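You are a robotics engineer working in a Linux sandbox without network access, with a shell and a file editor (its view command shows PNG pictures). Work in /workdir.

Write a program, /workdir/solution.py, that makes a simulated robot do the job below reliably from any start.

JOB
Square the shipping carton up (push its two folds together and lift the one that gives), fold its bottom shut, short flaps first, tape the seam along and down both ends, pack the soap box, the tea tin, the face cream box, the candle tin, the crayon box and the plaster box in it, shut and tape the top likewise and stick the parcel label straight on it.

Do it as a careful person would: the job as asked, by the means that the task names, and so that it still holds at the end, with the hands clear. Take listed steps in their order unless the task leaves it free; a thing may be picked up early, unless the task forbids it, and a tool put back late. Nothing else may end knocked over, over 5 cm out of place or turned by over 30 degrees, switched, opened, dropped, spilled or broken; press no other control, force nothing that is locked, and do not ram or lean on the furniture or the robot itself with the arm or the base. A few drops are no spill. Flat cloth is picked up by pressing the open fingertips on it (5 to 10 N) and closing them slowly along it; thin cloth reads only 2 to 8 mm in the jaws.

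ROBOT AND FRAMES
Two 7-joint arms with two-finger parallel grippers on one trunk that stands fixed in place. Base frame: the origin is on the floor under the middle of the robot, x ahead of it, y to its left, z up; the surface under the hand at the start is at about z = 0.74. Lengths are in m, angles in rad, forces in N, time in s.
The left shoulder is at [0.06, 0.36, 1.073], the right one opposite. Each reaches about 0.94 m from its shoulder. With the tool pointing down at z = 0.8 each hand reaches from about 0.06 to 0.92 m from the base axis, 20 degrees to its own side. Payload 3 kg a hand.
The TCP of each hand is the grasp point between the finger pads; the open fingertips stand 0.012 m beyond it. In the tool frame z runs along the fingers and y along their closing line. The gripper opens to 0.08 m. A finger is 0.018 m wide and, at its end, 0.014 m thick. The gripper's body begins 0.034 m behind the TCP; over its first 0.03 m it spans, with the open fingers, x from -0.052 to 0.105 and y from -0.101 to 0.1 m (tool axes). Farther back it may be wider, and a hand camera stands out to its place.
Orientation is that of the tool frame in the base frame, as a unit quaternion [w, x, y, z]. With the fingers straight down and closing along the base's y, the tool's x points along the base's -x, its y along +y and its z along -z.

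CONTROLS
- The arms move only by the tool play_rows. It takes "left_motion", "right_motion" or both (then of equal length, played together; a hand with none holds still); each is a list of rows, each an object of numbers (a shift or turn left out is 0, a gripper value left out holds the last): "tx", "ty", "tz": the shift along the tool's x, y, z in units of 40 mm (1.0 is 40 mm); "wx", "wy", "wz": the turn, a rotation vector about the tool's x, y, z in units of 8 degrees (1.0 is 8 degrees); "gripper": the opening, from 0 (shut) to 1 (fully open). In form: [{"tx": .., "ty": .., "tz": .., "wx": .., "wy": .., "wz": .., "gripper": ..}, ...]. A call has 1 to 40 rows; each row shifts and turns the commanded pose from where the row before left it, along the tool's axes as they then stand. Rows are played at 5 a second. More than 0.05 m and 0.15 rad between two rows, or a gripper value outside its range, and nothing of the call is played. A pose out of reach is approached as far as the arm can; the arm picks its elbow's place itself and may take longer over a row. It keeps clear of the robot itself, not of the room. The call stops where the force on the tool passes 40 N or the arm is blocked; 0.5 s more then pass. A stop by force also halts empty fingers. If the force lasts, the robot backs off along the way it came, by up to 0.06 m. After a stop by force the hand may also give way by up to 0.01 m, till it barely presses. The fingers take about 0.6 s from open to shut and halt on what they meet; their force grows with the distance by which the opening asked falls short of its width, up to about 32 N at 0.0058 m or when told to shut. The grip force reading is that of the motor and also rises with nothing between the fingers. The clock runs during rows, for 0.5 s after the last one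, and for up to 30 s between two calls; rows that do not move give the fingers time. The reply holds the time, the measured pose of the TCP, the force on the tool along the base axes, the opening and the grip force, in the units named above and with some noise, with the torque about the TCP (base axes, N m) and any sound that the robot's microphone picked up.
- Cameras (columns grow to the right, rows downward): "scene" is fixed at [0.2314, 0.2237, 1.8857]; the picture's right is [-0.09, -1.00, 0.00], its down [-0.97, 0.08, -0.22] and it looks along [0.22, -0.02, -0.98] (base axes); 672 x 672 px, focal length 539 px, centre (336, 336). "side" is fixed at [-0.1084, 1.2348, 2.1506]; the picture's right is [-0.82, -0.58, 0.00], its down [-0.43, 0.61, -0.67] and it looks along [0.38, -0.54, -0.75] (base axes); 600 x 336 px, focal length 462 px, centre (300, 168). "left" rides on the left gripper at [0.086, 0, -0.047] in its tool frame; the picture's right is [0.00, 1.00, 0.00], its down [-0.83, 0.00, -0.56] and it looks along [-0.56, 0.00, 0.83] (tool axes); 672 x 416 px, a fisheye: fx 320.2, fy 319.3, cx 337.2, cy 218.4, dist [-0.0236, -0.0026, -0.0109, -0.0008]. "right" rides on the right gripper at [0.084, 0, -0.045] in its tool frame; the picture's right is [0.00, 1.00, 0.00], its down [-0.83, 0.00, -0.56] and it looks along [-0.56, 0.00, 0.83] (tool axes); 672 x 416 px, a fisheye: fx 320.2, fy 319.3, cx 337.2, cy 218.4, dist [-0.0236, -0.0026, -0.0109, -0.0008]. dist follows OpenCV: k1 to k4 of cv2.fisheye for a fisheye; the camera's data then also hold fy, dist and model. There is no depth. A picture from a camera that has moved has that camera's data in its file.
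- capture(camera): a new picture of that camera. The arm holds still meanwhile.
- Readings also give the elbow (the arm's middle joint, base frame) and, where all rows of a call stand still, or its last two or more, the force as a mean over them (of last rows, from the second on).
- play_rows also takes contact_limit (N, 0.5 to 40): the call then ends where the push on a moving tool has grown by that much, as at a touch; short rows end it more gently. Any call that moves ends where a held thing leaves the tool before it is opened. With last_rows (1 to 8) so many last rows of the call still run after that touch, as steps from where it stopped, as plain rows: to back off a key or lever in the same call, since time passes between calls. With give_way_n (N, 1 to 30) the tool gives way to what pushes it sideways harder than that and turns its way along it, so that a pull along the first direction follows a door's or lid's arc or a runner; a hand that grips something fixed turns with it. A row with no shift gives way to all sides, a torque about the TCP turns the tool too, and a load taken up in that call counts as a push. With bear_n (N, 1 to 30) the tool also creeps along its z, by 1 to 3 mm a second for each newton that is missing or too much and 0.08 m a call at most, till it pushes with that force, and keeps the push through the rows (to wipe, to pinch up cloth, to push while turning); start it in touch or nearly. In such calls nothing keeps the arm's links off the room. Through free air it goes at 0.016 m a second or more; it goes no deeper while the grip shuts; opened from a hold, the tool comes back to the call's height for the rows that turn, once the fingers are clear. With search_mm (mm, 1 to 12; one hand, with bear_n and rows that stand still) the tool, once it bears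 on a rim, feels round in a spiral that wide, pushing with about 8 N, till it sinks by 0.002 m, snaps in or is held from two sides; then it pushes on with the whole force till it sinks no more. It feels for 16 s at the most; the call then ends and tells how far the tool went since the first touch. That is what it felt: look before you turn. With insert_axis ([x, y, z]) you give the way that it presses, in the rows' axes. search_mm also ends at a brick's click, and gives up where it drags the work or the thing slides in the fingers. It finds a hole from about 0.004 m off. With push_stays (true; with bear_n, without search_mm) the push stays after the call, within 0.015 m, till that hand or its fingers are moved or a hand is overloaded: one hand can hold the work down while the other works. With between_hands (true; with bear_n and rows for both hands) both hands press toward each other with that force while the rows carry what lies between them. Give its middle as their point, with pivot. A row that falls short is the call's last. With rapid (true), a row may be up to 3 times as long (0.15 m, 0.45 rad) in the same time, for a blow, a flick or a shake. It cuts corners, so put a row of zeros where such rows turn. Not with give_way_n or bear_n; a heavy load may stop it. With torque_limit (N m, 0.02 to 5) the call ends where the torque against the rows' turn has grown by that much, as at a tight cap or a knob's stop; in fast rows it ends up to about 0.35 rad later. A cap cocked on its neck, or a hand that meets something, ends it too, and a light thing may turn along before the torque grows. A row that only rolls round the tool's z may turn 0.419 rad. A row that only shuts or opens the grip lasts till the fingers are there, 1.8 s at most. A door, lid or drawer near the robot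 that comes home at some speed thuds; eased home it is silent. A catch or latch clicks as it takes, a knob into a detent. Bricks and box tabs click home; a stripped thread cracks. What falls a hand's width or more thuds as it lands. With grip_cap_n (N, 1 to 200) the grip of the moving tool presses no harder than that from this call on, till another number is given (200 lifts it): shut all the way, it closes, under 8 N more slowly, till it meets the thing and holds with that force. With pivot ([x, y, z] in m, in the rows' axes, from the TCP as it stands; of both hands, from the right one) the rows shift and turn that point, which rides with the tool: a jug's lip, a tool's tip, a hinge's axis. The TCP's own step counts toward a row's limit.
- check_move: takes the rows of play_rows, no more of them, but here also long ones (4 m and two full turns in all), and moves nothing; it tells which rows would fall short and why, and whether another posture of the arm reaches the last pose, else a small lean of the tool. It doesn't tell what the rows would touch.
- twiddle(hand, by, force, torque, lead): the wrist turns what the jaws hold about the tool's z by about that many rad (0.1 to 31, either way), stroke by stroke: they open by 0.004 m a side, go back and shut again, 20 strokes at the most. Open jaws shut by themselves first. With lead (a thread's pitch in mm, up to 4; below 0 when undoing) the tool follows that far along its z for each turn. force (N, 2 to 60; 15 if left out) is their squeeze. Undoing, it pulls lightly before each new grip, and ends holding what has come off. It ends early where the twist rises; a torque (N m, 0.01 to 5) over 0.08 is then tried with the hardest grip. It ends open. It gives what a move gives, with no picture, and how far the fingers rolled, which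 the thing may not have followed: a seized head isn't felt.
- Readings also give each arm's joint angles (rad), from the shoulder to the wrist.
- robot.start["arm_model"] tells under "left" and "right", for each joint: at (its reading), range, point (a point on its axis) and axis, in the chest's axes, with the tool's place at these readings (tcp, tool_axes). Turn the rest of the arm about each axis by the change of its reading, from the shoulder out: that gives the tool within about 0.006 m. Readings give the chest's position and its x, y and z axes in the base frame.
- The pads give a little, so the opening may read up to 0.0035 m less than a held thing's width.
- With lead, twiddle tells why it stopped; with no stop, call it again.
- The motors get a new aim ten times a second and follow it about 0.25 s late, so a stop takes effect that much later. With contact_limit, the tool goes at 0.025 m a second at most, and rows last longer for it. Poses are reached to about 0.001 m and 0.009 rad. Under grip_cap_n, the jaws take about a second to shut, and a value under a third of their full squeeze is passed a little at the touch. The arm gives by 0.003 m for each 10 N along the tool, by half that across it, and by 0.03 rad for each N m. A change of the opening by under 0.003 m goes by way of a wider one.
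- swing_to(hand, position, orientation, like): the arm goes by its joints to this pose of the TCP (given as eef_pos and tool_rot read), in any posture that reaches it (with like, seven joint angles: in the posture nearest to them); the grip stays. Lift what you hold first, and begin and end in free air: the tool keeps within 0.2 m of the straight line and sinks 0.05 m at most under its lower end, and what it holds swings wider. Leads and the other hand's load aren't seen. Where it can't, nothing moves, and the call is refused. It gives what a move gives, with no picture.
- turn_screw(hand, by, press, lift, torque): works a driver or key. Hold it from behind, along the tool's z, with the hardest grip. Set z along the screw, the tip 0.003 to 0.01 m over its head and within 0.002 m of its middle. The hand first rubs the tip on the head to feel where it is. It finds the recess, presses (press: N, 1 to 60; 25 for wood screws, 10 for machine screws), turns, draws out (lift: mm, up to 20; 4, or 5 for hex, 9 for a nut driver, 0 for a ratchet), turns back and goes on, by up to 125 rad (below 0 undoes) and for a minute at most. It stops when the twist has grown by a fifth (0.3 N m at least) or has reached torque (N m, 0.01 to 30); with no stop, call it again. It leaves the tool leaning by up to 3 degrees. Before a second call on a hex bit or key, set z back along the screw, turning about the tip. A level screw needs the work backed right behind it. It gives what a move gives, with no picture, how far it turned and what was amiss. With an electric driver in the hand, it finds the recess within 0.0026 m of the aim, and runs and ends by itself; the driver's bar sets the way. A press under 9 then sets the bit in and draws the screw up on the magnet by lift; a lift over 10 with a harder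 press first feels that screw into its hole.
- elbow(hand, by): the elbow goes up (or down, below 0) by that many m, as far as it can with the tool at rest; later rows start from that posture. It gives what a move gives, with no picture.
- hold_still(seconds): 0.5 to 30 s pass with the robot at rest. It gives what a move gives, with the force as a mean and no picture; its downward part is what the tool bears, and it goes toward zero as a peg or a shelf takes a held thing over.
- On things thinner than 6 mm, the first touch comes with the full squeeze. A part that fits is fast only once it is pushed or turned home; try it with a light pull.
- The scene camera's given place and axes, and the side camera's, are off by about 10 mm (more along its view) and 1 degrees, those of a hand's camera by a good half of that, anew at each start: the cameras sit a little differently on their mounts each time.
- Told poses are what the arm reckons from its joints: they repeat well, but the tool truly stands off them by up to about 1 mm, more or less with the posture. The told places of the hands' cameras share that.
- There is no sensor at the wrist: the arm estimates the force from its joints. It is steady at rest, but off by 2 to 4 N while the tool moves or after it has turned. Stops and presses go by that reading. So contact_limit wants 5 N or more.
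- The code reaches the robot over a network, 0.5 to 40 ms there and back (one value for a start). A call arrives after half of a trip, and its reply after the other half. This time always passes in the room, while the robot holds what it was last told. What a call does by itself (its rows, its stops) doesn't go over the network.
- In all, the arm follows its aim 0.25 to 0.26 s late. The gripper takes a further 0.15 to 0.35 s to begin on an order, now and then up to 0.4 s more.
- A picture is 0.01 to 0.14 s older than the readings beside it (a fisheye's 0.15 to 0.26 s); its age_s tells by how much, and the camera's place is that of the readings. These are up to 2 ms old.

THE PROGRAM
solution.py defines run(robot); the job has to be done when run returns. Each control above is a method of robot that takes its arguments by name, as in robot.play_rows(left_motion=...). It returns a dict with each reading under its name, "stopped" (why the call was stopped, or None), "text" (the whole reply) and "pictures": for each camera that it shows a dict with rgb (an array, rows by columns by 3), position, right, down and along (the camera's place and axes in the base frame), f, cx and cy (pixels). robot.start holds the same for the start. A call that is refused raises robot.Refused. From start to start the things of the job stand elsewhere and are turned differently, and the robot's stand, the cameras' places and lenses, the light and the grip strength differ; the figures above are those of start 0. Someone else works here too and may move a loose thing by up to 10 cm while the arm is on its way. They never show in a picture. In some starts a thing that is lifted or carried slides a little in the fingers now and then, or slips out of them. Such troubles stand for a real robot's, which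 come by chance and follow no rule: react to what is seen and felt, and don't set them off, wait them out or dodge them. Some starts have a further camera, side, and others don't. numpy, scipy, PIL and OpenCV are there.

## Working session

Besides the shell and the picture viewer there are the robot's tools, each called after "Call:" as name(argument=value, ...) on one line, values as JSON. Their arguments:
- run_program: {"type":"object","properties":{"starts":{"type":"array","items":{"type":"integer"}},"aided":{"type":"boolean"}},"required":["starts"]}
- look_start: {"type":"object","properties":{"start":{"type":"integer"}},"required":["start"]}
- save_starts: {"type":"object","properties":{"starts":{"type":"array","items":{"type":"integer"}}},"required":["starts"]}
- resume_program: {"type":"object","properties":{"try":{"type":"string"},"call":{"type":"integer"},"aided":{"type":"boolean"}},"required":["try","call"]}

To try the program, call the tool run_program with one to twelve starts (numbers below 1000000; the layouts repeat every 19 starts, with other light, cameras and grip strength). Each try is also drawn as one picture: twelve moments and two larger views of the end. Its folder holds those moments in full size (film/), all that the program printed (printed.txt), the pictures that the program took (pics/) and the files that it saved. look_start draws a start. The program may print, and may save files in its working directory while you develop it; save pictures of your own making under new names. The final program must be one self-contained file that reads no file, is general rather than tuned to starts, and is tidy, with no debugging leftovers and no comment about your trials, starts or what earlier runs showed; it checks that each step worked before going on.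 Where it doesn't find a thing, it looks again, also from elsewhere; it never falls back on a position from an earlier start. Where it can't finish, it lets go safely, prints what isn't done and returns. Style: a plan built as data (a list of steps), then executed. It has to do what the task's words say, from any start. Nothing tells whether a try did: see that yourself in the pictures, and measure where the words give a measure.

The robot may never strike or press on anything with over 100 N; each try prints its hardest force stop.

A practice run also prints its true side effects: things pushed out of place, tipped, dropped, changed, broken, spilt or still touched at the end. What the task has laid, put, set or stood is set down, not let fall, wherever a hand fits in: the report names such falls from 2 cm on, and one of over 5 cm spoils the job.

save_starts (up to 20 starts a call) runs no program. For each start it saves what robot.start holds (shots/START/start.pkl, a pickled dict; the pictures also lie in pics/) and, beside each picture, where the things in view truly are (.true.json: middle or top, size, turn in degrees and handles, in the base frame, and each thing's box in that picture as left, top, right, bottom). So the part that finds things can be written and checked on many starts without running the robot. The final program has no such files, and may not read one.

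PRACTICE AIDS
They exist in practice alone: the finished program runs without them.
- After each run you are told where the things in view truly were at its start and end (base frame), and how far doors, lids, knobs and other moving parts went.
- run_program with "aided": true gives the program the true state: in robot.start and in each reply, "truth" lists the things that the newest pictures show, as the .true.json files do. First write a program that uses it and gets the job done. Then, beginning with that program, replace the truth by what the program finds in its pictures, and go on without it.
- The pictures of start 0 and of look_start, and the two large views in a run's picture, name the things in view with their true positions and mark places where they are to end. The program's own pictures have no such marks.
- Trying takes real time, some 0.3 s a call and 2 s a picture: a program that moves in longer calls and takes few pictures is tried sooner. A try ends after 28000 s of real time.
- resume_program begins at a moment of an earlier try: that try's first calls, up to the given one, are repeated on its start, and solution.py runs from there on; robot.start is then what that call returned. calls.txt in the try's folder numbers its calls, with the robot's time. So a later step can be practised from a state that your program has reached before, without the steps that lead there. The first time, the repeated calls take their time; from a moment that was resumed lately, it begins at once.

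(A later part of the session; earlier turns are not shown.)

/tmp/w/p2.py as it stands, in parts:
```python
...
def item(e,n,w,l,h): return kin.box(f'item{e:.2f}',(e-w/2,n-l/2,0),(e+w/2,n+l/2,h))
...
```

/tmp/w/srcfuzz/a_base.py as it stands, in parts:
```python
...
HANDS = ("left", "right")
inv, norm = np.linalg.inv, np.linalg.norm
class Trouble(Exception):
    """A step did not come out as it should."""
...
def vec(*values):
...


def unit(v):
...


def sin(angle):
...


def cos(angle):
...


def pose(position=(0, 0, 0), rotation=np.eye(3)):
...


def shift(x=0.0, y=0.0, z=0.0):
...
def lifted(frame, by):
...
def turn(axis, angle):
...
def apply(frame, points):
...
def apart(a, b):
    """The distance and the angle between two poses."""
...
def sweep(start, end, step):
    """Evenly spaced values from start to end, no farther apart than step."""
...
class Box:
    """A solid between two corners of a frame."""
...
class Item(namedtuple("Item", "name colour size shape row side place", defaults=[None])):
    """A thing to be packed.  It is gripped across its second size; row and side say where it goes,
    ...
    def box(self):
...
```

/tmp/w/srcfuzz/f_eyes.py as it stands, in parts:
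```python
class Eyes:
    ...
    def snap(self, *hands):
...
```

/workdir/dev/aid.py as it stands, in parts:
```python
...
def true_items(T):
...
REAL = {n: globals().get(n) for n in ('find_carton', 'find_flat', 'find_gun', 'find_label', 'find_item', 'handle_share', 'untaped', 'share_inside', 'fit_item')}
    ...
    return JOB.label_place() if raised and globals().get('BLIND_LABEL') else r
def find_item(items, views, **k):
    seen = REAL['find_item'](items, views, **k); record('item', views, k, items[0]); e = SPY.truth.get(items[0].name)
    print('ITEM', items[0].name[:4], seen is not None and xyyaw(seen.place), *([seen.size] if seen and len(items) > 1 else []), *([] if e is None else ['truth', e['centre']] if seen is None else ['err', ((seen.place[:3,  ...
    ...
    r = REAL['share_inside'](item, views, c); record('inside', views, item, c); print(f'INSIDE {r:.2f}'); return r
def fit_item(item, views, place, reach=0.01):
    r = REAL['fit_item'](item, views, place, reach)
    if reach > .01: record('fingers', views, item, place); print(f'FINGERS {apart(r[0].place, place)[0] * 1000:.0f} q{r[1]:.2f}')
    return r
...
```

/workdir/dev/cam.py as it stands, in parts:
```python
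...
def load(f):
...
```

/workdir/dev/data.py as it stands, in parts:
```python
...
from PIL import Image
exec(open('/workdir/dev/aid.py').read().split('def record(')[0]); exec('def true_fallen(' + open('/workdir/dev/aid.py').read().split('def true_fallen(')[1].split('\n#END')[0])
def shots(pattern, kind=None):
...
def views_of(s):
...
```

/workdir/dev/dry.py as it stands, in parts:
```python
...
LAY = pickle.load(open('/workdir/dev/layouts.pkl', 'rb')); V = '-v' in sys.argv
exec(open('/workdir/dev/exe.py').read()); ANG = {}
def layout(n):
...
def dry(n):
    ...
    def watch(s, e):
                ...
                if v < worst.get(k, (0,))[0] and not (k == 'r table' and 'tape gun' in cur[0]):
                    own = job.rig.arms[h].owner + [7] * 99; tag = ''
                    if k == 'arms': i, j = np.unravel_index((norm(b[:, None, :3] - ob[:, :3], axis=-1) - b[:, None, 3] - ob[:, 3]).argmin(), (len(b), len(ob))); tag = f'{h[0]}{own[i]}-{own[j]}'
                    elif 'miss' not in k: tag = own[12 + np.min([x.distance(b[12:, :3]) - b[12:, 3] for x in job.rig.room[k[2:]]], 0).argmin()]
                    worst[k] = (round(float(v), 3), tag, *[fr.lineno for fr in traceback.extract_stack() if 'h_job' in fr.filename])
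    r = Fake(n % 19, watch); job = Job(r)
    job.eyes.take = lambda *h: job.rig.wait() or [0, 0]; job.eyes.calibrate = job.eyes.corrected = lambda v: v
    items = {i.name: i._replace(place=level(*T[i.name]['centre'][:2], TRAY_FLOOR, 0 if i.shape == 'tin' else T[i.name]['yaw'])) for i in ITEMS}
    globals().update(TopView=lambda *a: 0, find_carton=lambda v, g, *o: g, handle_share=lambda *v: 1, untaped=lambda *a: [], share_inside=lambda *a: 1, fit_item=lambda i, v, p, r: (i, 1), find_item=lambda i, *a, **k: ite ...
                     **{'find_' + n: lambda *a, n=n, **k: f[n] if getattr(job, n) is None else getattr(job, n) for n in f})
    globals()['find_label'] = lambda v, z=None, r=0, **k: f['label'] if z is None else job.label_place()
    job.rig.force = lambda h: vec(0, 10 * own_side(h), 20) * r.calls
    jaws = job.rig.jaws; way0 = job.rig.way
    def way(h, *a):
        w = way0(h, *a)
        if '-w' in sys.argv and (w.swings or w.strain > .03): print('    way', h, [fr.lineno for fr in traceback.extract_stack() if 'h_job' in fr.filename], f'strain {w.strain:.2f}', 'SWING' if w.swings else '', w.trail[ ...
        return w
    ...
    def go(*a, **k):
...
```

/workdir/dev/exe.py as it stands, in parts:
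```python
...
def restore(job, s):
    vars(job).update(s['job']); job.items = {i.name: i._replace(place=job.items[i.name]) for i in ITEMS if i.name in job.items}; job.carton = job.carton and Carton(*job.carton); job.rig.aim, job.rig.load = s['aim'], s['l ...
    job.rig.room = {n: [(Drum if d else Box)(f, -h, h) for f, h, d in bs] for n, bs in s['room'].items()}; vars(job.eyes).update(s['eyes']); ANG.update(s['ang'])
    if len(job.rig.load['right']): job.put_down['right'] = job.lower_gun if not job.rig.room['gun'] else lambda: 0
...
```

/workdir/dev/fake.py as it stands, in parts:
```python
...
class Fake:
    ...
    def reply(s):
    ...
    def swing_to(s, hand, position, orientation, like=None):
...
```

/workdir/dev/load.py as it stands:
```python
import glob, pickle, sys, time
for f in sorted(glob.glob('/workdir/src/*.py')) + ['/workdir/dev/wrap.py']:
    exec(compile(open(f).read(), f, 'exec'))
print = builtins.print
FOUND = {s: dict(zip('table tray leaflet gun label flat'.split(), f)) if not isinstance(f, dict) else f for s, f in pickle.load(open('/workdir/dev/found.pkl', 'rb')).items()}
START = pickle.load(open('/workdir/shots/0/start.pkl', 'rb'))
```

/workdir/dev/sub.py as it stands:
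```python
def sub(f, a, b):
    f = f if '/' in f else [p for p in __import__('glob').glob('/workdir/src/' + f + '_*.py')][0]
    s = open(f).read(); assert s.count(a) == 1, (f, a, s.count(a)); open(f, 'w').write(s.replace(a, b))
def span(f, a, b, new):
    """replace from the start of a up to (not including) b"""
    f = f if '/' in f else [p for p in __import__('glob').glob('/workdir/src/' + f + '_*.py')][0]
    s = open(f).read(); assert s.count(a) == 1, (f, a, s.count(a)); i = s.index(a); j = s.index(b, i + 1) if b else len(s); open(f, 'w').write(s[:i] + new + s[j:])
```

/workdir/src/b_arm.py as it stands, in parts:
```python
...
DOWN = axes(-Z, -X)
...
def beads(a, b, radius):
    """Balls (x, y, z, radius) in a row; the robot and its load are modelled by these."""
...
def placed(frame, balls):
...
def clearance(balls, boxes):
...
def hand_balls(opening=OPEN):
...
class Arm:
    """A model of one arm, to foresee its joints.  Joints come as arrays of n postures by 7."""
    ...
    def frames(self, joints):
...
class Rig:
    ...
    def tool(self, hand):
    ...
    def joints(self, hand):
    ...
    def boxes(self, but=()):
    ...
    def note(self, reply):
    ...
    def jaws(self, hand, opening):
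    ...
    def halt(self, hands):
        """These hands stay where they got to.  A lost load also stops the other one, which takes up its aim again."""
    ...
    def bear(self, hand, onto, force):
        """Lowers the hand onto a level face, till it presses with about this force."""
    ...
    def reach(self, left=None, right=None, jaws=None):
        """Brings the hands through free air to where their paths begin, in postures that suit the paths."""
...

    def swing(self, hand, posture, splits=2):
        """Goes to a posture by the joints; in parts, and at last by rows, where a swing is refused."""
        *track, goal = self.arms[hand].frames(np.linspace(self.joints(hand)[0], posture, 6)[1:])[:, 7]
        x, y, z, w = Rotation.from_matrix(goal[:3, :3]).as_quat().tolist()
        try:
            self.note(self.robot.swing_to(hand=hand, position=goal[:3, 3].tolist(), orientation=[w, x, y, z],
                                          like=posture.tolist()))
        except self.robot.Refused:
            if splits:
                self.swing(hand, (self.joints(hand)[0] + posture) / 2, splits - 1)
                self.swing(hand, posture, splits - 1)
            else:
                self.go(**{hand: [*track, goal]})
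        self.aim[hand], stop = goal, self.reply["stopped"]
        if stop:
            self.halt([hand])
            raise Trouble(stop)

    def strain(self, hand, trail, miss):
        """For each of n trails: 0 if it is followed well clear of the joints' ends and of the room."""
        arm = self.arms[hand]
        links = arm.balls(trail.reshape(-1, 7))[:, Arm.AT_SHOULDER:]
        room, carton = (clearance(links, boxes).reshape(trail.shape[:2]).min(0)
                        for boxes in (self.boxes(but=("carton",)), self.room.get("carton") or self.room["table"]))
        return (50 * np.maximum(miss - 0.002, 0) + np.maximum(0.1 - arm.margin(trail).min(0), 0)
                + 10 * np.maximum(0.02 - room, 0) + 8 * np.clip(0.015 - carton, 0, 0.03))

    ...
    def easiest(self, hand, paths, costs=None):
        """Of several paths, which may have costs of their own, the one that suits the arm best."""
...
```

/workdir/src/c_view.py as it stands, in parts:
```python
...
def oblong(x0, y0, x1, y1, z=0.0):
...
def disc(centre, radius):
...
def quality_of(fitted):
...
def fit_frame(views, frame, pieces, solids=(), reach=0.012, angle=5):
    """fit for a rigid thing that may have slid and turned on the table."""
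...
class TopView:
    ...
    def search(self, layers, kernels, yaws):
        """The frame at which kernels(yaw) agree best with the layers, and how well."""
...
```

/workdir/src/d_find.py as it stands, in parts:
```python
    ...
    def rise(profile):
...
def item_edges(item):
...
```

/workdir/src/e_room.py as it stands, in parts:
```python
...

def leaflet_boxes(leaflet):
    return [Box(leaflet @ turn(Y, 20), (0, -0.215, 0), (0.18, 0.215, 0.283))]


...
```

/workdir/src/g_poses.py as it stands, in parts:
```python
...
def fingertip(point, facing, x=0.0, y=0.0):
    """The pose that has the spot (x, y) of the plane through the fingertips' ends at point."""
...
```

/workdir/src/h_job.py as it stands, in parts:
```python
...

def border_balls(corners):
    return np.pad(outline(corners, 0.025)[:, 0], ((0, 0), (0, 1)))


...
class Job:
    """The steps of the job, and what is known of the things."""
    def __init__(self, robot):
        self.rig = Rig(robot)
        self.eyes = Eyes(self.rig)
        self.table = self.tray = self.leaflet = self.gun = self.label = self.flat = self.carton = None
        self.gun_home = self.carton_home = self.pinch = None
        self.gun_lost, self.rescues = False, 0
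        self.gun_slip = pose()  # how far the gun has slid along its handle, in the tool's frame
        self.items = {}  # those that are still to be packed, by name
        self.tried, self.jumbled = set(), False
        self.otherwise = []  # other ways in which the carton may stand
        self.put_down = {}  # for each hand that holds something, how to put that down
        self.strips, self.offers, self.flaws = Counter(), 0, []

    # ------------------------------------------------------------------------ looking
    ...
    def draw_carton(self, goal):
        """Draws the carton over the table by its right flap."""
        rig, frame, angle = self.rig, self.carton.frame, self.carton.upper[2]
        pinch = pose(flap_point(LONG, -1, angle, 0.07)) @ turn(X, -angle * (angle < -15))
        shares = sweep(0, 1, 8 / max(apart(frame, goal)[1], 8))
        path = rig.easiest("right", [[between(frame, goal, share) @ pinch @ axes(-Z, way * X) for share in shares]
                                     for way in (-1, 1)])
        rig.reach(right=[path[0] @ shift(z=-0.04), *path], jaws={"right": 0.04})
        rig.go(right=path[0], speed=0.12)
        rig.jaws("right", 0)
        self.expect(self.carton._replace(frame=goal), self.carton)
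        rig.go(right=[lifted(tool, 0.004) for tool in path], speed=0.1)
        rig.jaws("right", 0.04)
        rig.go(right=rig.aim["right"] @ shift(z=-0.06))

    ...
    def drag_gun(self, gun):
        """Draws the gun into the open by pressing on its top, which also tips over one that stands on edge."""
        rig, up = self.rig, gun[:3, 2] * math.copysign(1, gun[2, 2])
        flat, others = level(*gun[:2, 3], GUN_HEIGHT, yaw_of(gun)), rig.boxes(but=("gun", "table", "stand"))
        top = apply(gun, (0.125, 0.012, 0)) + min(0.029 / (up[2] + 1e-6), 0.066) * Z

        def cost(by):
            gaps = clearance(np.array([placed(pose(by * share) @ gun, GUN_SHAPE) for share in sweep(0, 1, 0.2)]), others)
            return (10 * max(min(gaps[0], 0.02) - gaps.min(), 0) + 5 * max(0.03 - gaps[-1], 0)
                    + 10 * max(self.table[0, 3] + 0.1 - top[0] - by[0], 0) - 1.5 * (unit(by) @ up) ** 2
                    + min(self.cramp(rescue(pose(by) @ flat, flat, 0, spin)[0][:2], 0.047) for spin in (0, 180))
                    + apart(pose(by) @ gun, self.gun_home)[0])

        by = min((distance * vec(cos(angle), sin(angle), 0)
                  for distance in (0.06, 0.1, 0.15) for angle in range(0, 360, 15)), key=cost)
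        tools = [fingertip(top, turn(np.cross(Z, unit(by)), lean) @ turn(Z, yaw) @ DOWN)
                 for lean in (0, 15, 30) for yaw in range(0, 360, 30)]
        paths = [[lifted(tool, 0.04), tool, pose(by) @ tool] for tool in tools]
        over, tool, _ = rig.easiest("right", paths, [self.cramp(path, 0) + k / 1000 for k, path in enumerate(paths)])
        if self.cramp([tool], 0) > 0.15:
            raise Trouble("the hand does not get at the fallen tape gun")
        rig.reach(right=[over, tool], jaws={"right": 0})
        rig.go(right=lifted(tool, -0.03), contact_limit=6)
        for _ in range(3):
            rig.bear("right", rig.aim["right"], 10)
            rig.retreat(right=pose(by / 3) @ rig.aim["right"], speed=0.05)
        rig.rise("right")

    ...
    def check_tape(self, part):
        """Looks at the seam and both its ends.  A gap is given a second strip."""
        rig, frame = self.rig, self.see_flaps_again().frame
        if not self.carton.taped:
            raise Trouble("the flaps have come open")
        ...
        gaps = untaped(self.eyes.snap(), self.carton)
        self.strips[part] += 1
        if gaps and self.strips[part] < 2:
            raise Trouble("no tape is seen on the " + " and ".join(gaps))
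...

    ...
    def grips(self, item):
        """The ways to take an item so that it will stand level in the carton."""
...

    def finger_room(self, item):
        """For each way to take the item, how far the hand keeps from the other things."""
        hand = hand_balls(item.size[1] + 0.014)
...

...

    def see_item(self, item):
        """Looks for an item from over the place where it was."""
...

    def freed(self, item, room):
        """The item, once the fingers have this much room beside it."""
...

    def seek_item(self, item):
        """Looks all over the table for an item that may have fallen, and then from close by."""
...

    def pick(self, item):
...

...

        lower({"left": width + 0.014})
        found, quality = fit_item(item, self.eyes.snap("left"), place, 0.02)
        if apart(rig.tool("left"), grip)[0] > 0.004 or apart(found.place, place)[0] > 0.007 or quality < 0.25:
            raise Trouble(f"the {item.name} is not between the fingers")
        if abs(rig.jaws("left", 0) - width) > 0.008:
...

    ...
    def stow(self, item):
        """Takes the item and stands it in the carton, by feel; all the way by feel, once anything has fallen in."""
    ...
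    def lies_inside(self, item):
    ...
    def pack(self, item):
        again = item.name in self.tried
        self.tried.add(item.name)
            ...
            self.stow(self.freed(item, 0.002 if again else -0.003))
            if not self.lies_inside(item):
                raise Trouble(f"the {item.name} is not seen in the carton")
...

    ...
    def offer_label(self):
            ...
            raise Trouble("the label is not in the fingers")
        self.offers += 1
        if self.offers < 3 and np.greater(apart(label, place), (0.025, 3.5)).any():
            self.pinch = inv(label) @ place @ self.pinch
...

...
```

View /workdir/pics/m.png

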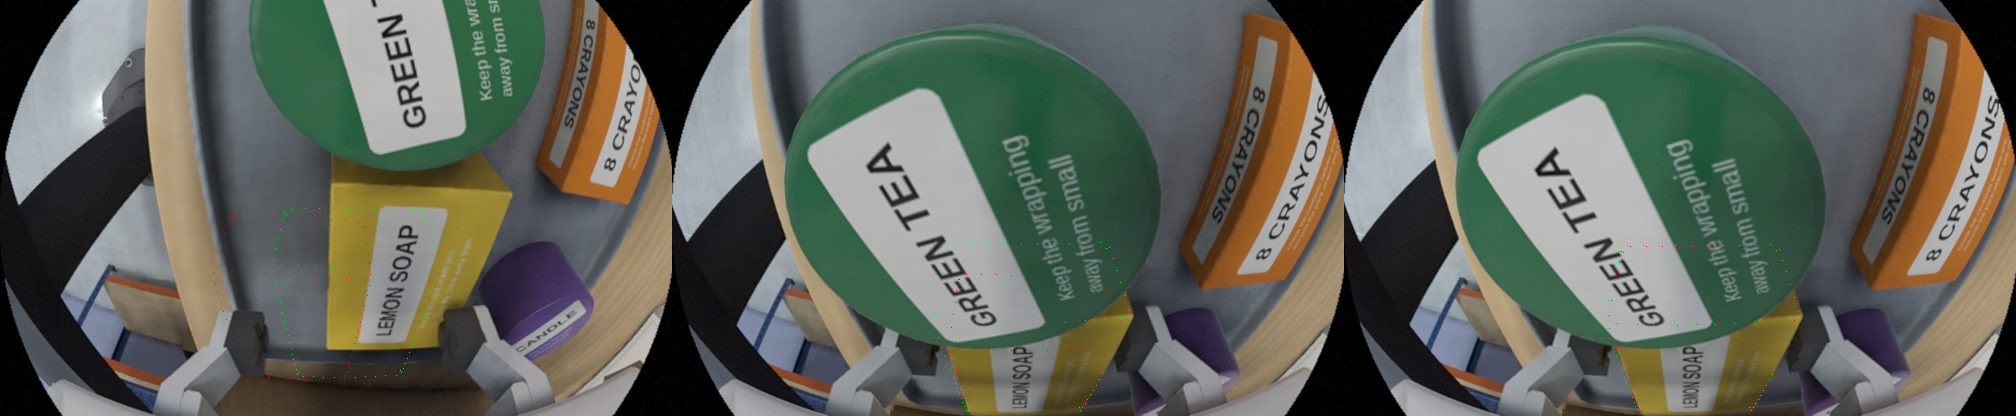

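```bash
cd /workdir; cat > /tmp/t.py <<'E'
exec(open('/workdir/dev/load.py').read())
import re
arms={h:Arm(h,START['arm_model'][h],START['chest position']) for h in HANDS}
rows=[]
for f in sorted(glob.glob('/workdir/runs/07[01]_*/log.txt')):
    L=open(f).read().split('\n')
    for i,l in enumerate(L):
        m=re.match(r'WAY (\w+) [\d.]+ swings 1 \[(.*?)\] \[(.*?)\]',l)
        if not m: continue
        h=m[1]; a,b=(np.array(x.split(),float) for x in m.groups()[1:])
        j=next((j for j in range(i+1,min(i+9,len(L))) if re.search(r'swin t=\S+ '+h[0].upper(),L[j])),None)
        if j is None or any(x.startswith('WAY '+h) for x in L[i+1:j]) or 't=' not in L[j-1]: continue
        dt=float(re.search(r't=(\S+)',L[j])[1])-float(re.search(r't=(\S+)',L[j-1])[1])
        P=arms[h].frames(np.linspace(a,b,21))[:,7,:3,3]
        sink=min(P[0,2],P[-1,2])-P[:,2].min(); dev=norm(P-np.linspace(P[0],P[-1],21),axis=1).max()
        rows.append((round(sink,3),round(dev,2),round(np.abs(a-b).max(),1),round(dt,1),bool(re.search(r'swin t=\S+ '+h[0].upper(),L[j+1])),f[14:25]))
print(len(rows))
for r in sorted(rows)[::-1][:22]+sorted(rows)[:30:4]: print(*r)
E
python3 /tmp/t.py
```

```text
149
0.079 0.17 2.3 3.8 False 070_start71
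0.075 0.13 1.6 2.5 False 071_start59
0.072 0.11 1.3 3.0 False 071_start60
0.072 0.1 1.5 3.8 False 071_start55
0.066 0.1 1.7 3.5 False 070_start55
0.047 0.07 1.6 3.4 False 070_start55
0.046 0.12 1.2 3.3 False 071_start60
0.044 0.09 1.5 3.5 False 070_start55
0.037 0.08 1.2 3.0 False 071_start55
0.034 0.08 1.3 3.1 False 070_start70
0.021 0.04 1.0 2.7 False 070_start71
0.018 0.05 1.8 3.3 False 071_start59
0.01 0.06 1.2 2.5 False 070_start56
0.01 0.04 1.2 2.8 False 070_start71
0.01 0.02 0.7 1.9 False 070_start72
0.003 0.03 2.1 3.5 False 070_start71
0.002 0.0 0.2 0.8 False 070_start56
0.0 0.52 2.8 5.5 False 071_start67
0.0 0.35 2.7 5.3 False 070_start72
0.0 0.31 3.4 7.1 False 070_start72
0.0 0.28 1.5 3.3 False 071_start67
0.0 0.26 2.1 2.3 True 070_start68
0.0 0.0 0.3 1.1 False 070_start71
0.0 0.01 0.4 1.3 False 070_start68
0.0 0.01 1.0 2.0 False 070_start71
0.0 0.01 3.1 4.9 False 071_start67
0.0 0.02 0.6 1.7 False 070_start72
0.0 0.02 1.0 2.1 False 071_start58
0.0 0.02 2.0 4.1 False 070_start71
0.0 0.02 2.6 4.1 False 071_start67
```

```bash
cd /workdir; cat > /tmp/e.py <<'E'
exec(open('/workdir/dev/sub.py').read())
span('b','    def swing(self','    def strain','''    def swing(self, hand, posture, splits=2):
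        """Goes to a posture by the joints; in parts, and at last by rows, where a swing is refused.

        A swing that bulges far is split as well, since the robot would take another way than the one foreseen.
        """
        tools = self.arms[hand].frames(np.linspace(self.joints(hand)[0], posture, 7))[:, 7]
        track, (x, y, z, w) = tools[:, :3, 3], Rotation.from_matrix(tools[-1, :3, :3]).as_quat().tolist()
        chord = np.linspace(track[0], track[-1], len(track))
        if not splits or norm(track - chord, axis=1).max() < 0.14 and chord[:, 2].min() - track[:, 2].min() < 0.03:
            with suppress(self.robot.Refused):
                self.note(self.robot.swing_to(hand=hand, position=track[-1].tolist(), orientation=[w, x, y, z],
                                              like=posture.tolist()))
                self.aim[hand], stop = tools[-1], self.reply["stopped"]
                if not stop:
                    return
                self.halt([hand])
                raise Trouble(stop)
        if splits:
            self.swing(hand, (self.joints(hand)[0] + posture) / 2, splits - 1)
            self.swing(hand, posture, splits - 1)
        else:
            self.go(**{hand: tools[1:]})

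''')
span('d','def fit_item','def find_item','''def fit_item(item, views, place, reach=0.01, neighbours=()):
    half = vec(*item.size) / 2
    core = half * {"box": 1, "tin": (0.8, 0.8, 1), "lying tin": (0.8, 1, 0.8)}[item.shape]
    solids = [Box(shift(z=half[2]), -core, core), *(Box(inv(place) @ n.frame, -n.half, n.half) for n in neighbours)]
    place, quality = fit_frame(views, place, item_edges(item), solids, reach, 10)
    return item._replace(place=place), quality


def unmoved(item, views, neighbours):
    """True if the item's edges fit its place, and no place nearby much better."""
    here, nearby = (fit_item(item, views, item.place, reach, neighbours) for reach in (0.003, 0.02))
    if apart(nearby[0].place, item.place)[0] < 0.007:
        return quality_of(nearby) > 0.25
    return quality_of(here) > max(0.85 * quality_of(nearby), 0.3)


''')
sub('h','''        found, quality = fit_item(item, self.eyes.snap("left"), place, 0.02)
        if apart(rig.tool("left"), grip)[0] > 0.004 or apart(found.place, place)[0] > 0.007 or quality < 0.25:
''','''        views = self.eyes.snap("left")
        if apart(rig.tool("left"), grip)[0] > 0.004 or not unmoved(item, views, rig.room["items"]):
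''')
sub('h','''        rig.jaws("right", 0)
        rig.load["right"] = np.array(beads((0, 0, 0.03)''','''        for opening in (0.005, 0):
            rig.jaws("right", opening)
        rig.load["right"] = np.array(beads((0, 0, 0.03)''')
sub('/workdir/dev/aid.py',"def fit_item(item, views, place, reach=0.01):\n    r = REAL['fit_item'](item, views, place, reach)","def fit_item(item, views, place, reach=0.01, *a):\n    r = REAL['fit_item'](item, views, place, reach, *a)")
sub('/workdir/dev/dry.py',"fit_item=lambda i, v, p, r: (i, 1)","fit_item=lambda i, *a: (i, 1)")
E
python3 /tmp/e.py; cat > /tmp/t.py <<'E'
exec(open('/workdir/dev/data.py').read())
for s in shots(sys.argv[1],'fingers'):
    v=views_of(s)[0]; item=Item(*s['args'][0]); p=s['args'][1]; T=true_items(s['truth'])
    nb=[i._replace(place=f).box() for i,f in T.items() if i.name!=item.name]; tr=[apart(f,p)[0] for i,f in T.items() if i.name==item.name] or [-1]
    f,q=fit_item(item,[v],p,.02,nb); ok=unmoved(item,[v],nb)
    if not ok or tr[0]>.004 or q<.42 or apart(f.place,p)[0]>.004: print(s['name'],ok,f'true {tr[0]*1000:.0f} seen {apart(f.place,p)[0]*1000:.0f} q {q:.2f} here {fit_item(item,[v],p,.003,nb)[1]:.2f}')
E
export OMP_NUM_THREADS=1; python3 /tmp/t.py '07*' > /tmp/o1 & python3 /tmp/t.py '06[3-9]*' > /tmp/o2; wait; cat /tmp/o1 /tmp/o2
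```

```text
070_55:26 step 18 False true 33 seen 19 q 0.41 here 0.08
070_69:30 step 19 True true 1 seen 1 q 0.39 here 0.37
070_72:30 step 19 False true 77 seen 23 q 0.11 here 0.11
071_58:30 step 19 False true 56 seen 8 q 0.13 here 0.05
071_59:27 step 18 False true 30 seen 23 q 0.24 here 0.11
071_67:26 step 18 False true 32 seen 8 q 0.34 here 0.18
063_39:31 step 18 False true 39 seen 20 q 0.12 here 0.08
063_39:44 step 20 True true 2 seen 1 q 0.40 here 0.37
063_40:37 step 20 False true 57 seen 8 q 0.13 here 0.09
064_42:29 step 18 False true 98 seen 20 q 0.14 here 0.09
064_43:34 step 17 False true 30 seen 21 q 0.30 here 0.15
064_43:43 step 18 True true 1 seen 1 q 0.40 here 0.36
064_45:41 step 21 False true 53 seen 20 q 0.19 here 0.23
```

```bash
cd /workdir; cat > /tmp/e.py <<'E'
exec(open('/workdir/dev/sub.py').read())
sub('e','''def leaflet_boxes''','''def tray_rim(tray):
    return [Box(tray @ turn(Z, 90 * k), (-half, out - 0.005, 0), (half, out, 0.012))
            for k, (half, out) in enumerate(((0.162, 0.097), (0.097, 0.162)) * 2)]


def leaflet_boxes''')
span('h','    def finger_room','    def see_item','''    def finger_room(self, item, others):
        """For each way to take the item, how far the hand keeps from the other things."""
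        hand = hand_balls(item.size[1] + 0.014)
        swept = [[placed(lifted(grip, z), hand) for z in sweep(0, 0.09, 0.02)] for _, grip in self.grips(item)]
        return clearance(np.array(swept), others).min(-1)

    def neighbours(self, item):
        """Notes where the item is; returns the solids round it."""
        self.items[item.name] = item
        self.rig.room["items"] = [each.box() for each in self.items.values() if each is not item]
        return self.rig.boxes(but=("tray", "table"))

    def best_grip(self, item):
        """The grip on the item that suits the arm and keeps clear of its neighbours, with a pose above it."""
        (leans, grips), gaps = zip(*self.grips(item)), self.finger_room(item, self.neighbours(item))
        costs = [lean / 150 + 20 * max(0.002 - gap, 0) for lean, gap in zip(leans, gaps)]
        return self.rig.easiest("left", [[lifted(grip, 0.09), grip] for grip in grips], costs)

    def free_item(self, item):
        """Draws the item, by pressing on its top, away from things that leave the fingers no room."""
        rig, (length, width, height) = self.rig, item.size
        others, top = self.neighbours(item) + tray_rim(self.tray), apply(item.place, height * Z)
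        if self.finger_room(item, others).max() > 0:
            return item
        foot = disc(0.01 * Z, width / 2) if item.shape == "tin" else oblong(-length, -width, length, width, 0.02) / 2
        foot = placed(item.place, border_balls(foot))

        def cost(by):
            gaps = clearance(np.array([placed(pose(by * share), foot) for share in sweep(0, 1, 0.1)]), others)
            return (norm(by) + 40 * max(min(gaps[0], 0.003) - gaps.min(), 0)
                    + 20 * max(0.008 - self.finger_room(item._replace(place=pose(by) @ item.place), others).max(), 0)
                    + 20 * max(self.table[0, 3] + 0.05 - top[0] - by[0], 0))

        by = min(shifts(0.015, 0.03, 0.05), key=cost)
        tools = [fingertip(top - 0.008 * unit(by), turn(Z, yaw) @ DOWN) for yaw in range(0, 360, 30)]
        over, tool, _ = rig.easiest("left", [[lifted(tool, 0.05), tool, pose(by) @ tool] for tool in tools])
        rig.reach(left=[over, tool], jaws={"left": 0})
        rig.bear("left", tool, 6)
        rig.go(left=pose(by) @ rig.aim["left"], contact_limit=14)
        rig.rise("left")
        return self.see_item(item)

''')
span('h','    def freed','    def seek_item','')
sub('h','''        by = min((distance * vec(cos(angle), sin(angle), 0)
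                  for distance in (0.06, 0.1, 0.15) for angle in range(0, 360, 15)), key=cost)
''','''        by = min(shifts(0.06, 0.1, 0.15), key=cost)
''')
sub('h','''def border_balls(corners):''','''def shifts(*distances):
    return [distance * vec(cos(angle), sin(angle), 0) for distance in distances for angle in range(0, 360, 15)]


def border_balls(corners):''')
span('h','        again = item.name in self.tried','            if not self.lies_inside','''        again = self.tries[item.name] > 0
        self.tries[item.name] += 1
        if again and self.lies_inside(item):
            self.jumbled = True
        else:
            item = self.free_item(self.seek_item(item)) if again else self.see_item(item)
            self.rig.reach(right=self.watch("right", 0.46))
            self.stow(item)
''')
sub('h','''        self.tried, self.jumbled = set(), False
''','''        self.jumbled = False  # whether something in the carton may lie out of its place
''')
sub('h','''        self.strips, self.offers, self.flaws = Counter(), 0, []
''','''        self.tries, self.flaws = Counter(), []
''')
sub('h','self.strips[part] += 1','self.tries[part] += 1')
sub('h','self.strips[part] < 2','self.tries[part] < 2')
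sub('h','self.offers += 1','self.tries["label"] += 1')
sub('h','self.offers < 3','self.tries["label"] < 3')
sub('h','''        views = self.eyes.snap("left")
        if apart(rig.tool("left"), grip)[0] > 0.004 or not unmoved(item, views, rig.room["items"]):
''','''        there = unmoved(item, self.eyes.snap("left"), rig.room["items"])
        hidden = self.tries[item.name] > 3  # if it still does not show, the fingers have to tell
        if apart(rig.tool("left"), grip)[0] > 0.004 or not (there or hidden):
''')
sub('/workdir/dev/exe.py',"vars(job).update(s['job']);","vars(job).update(s['job']); job.tries = Counter();")
E
python3 /tmp/e.py; cat > dev/x_free.py <<'E'

# force drags of the items
_fr = Job.finger_room
def _finger_room(self, item, others):
    r = _fr(self, item, others)
    return r - 1 if traceback.extract_stack()[-2].name == 'free_item' else r
Job.finger_room = _finger_room
def _pack(self, item):
    if not self.tries[item.name]: self.free_item(self.see_item(item))
    Job.pack(self, item)
PLAN = [s._replace(action=_pack) if s.action is Job.pack else s for s in PLAN]
E
./build dev/wrap.py dev/aid.py dev/exe.py dev/x_free.py; dev/dryall 11 3; python3 - <<'E'
import sys; sys.argv=['x']
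exec(open('/workdir/dev/dry.py').read().split("if __name__")[0]); exec(open('/workdir/dev/x_free.py').read())
os.environ.update(F='18',L='23'); V=True; dry(3)
E
```

```text
2747 solution.py
11 2 make room round the flat carton t=13 swings=0 cpu=1.2 {'r rack': (-0.011, 3, 260)}  (0.532,0.282,-90)
11 34 take the label t=25 swings=1 cpu=0.6 {'r rack': (-0.011, 3, 907)}  (0.478,0.104,3)
11 35 hold it straight over the carton t=7 swings=0 cpu=0.1 {'r rack': (-0.003, 3, 921, 912)}  (0.478,0.104,3)
11 total t=610 swings=14 calls=392 edge 0.35 work (0.478,0.104,3)
3 total t=599 swings=11 calls=405 edge 0.45 work (0.564,0.034,-8)
3 18 pack the soap box t=29 swings=0 cpu=0.7   (0.564,0.034,-8)
3 19 pack the tea tin t=30 swings=0 cpu=3.1   (0.564,0.034,-8)
3 20 pack the face cream box t=31 swings=0 cpu=0.9   (0.564,0.034,-8)
3 21 pack the candle tin t=30 swings=0 cpu=3.1   (0.564,0.034,-8)
3 22 pack the crayon box t=29 swings=0 cpu=0.7   (0.564,0.034,-8)
3 23 pack the plaster box t=26 swings=0 cpu=0.6   (0.564,0.034,-8)
3 total t=176 swings=0 calls=173 edge 0.45 work (0.564,0.034,-8)
```

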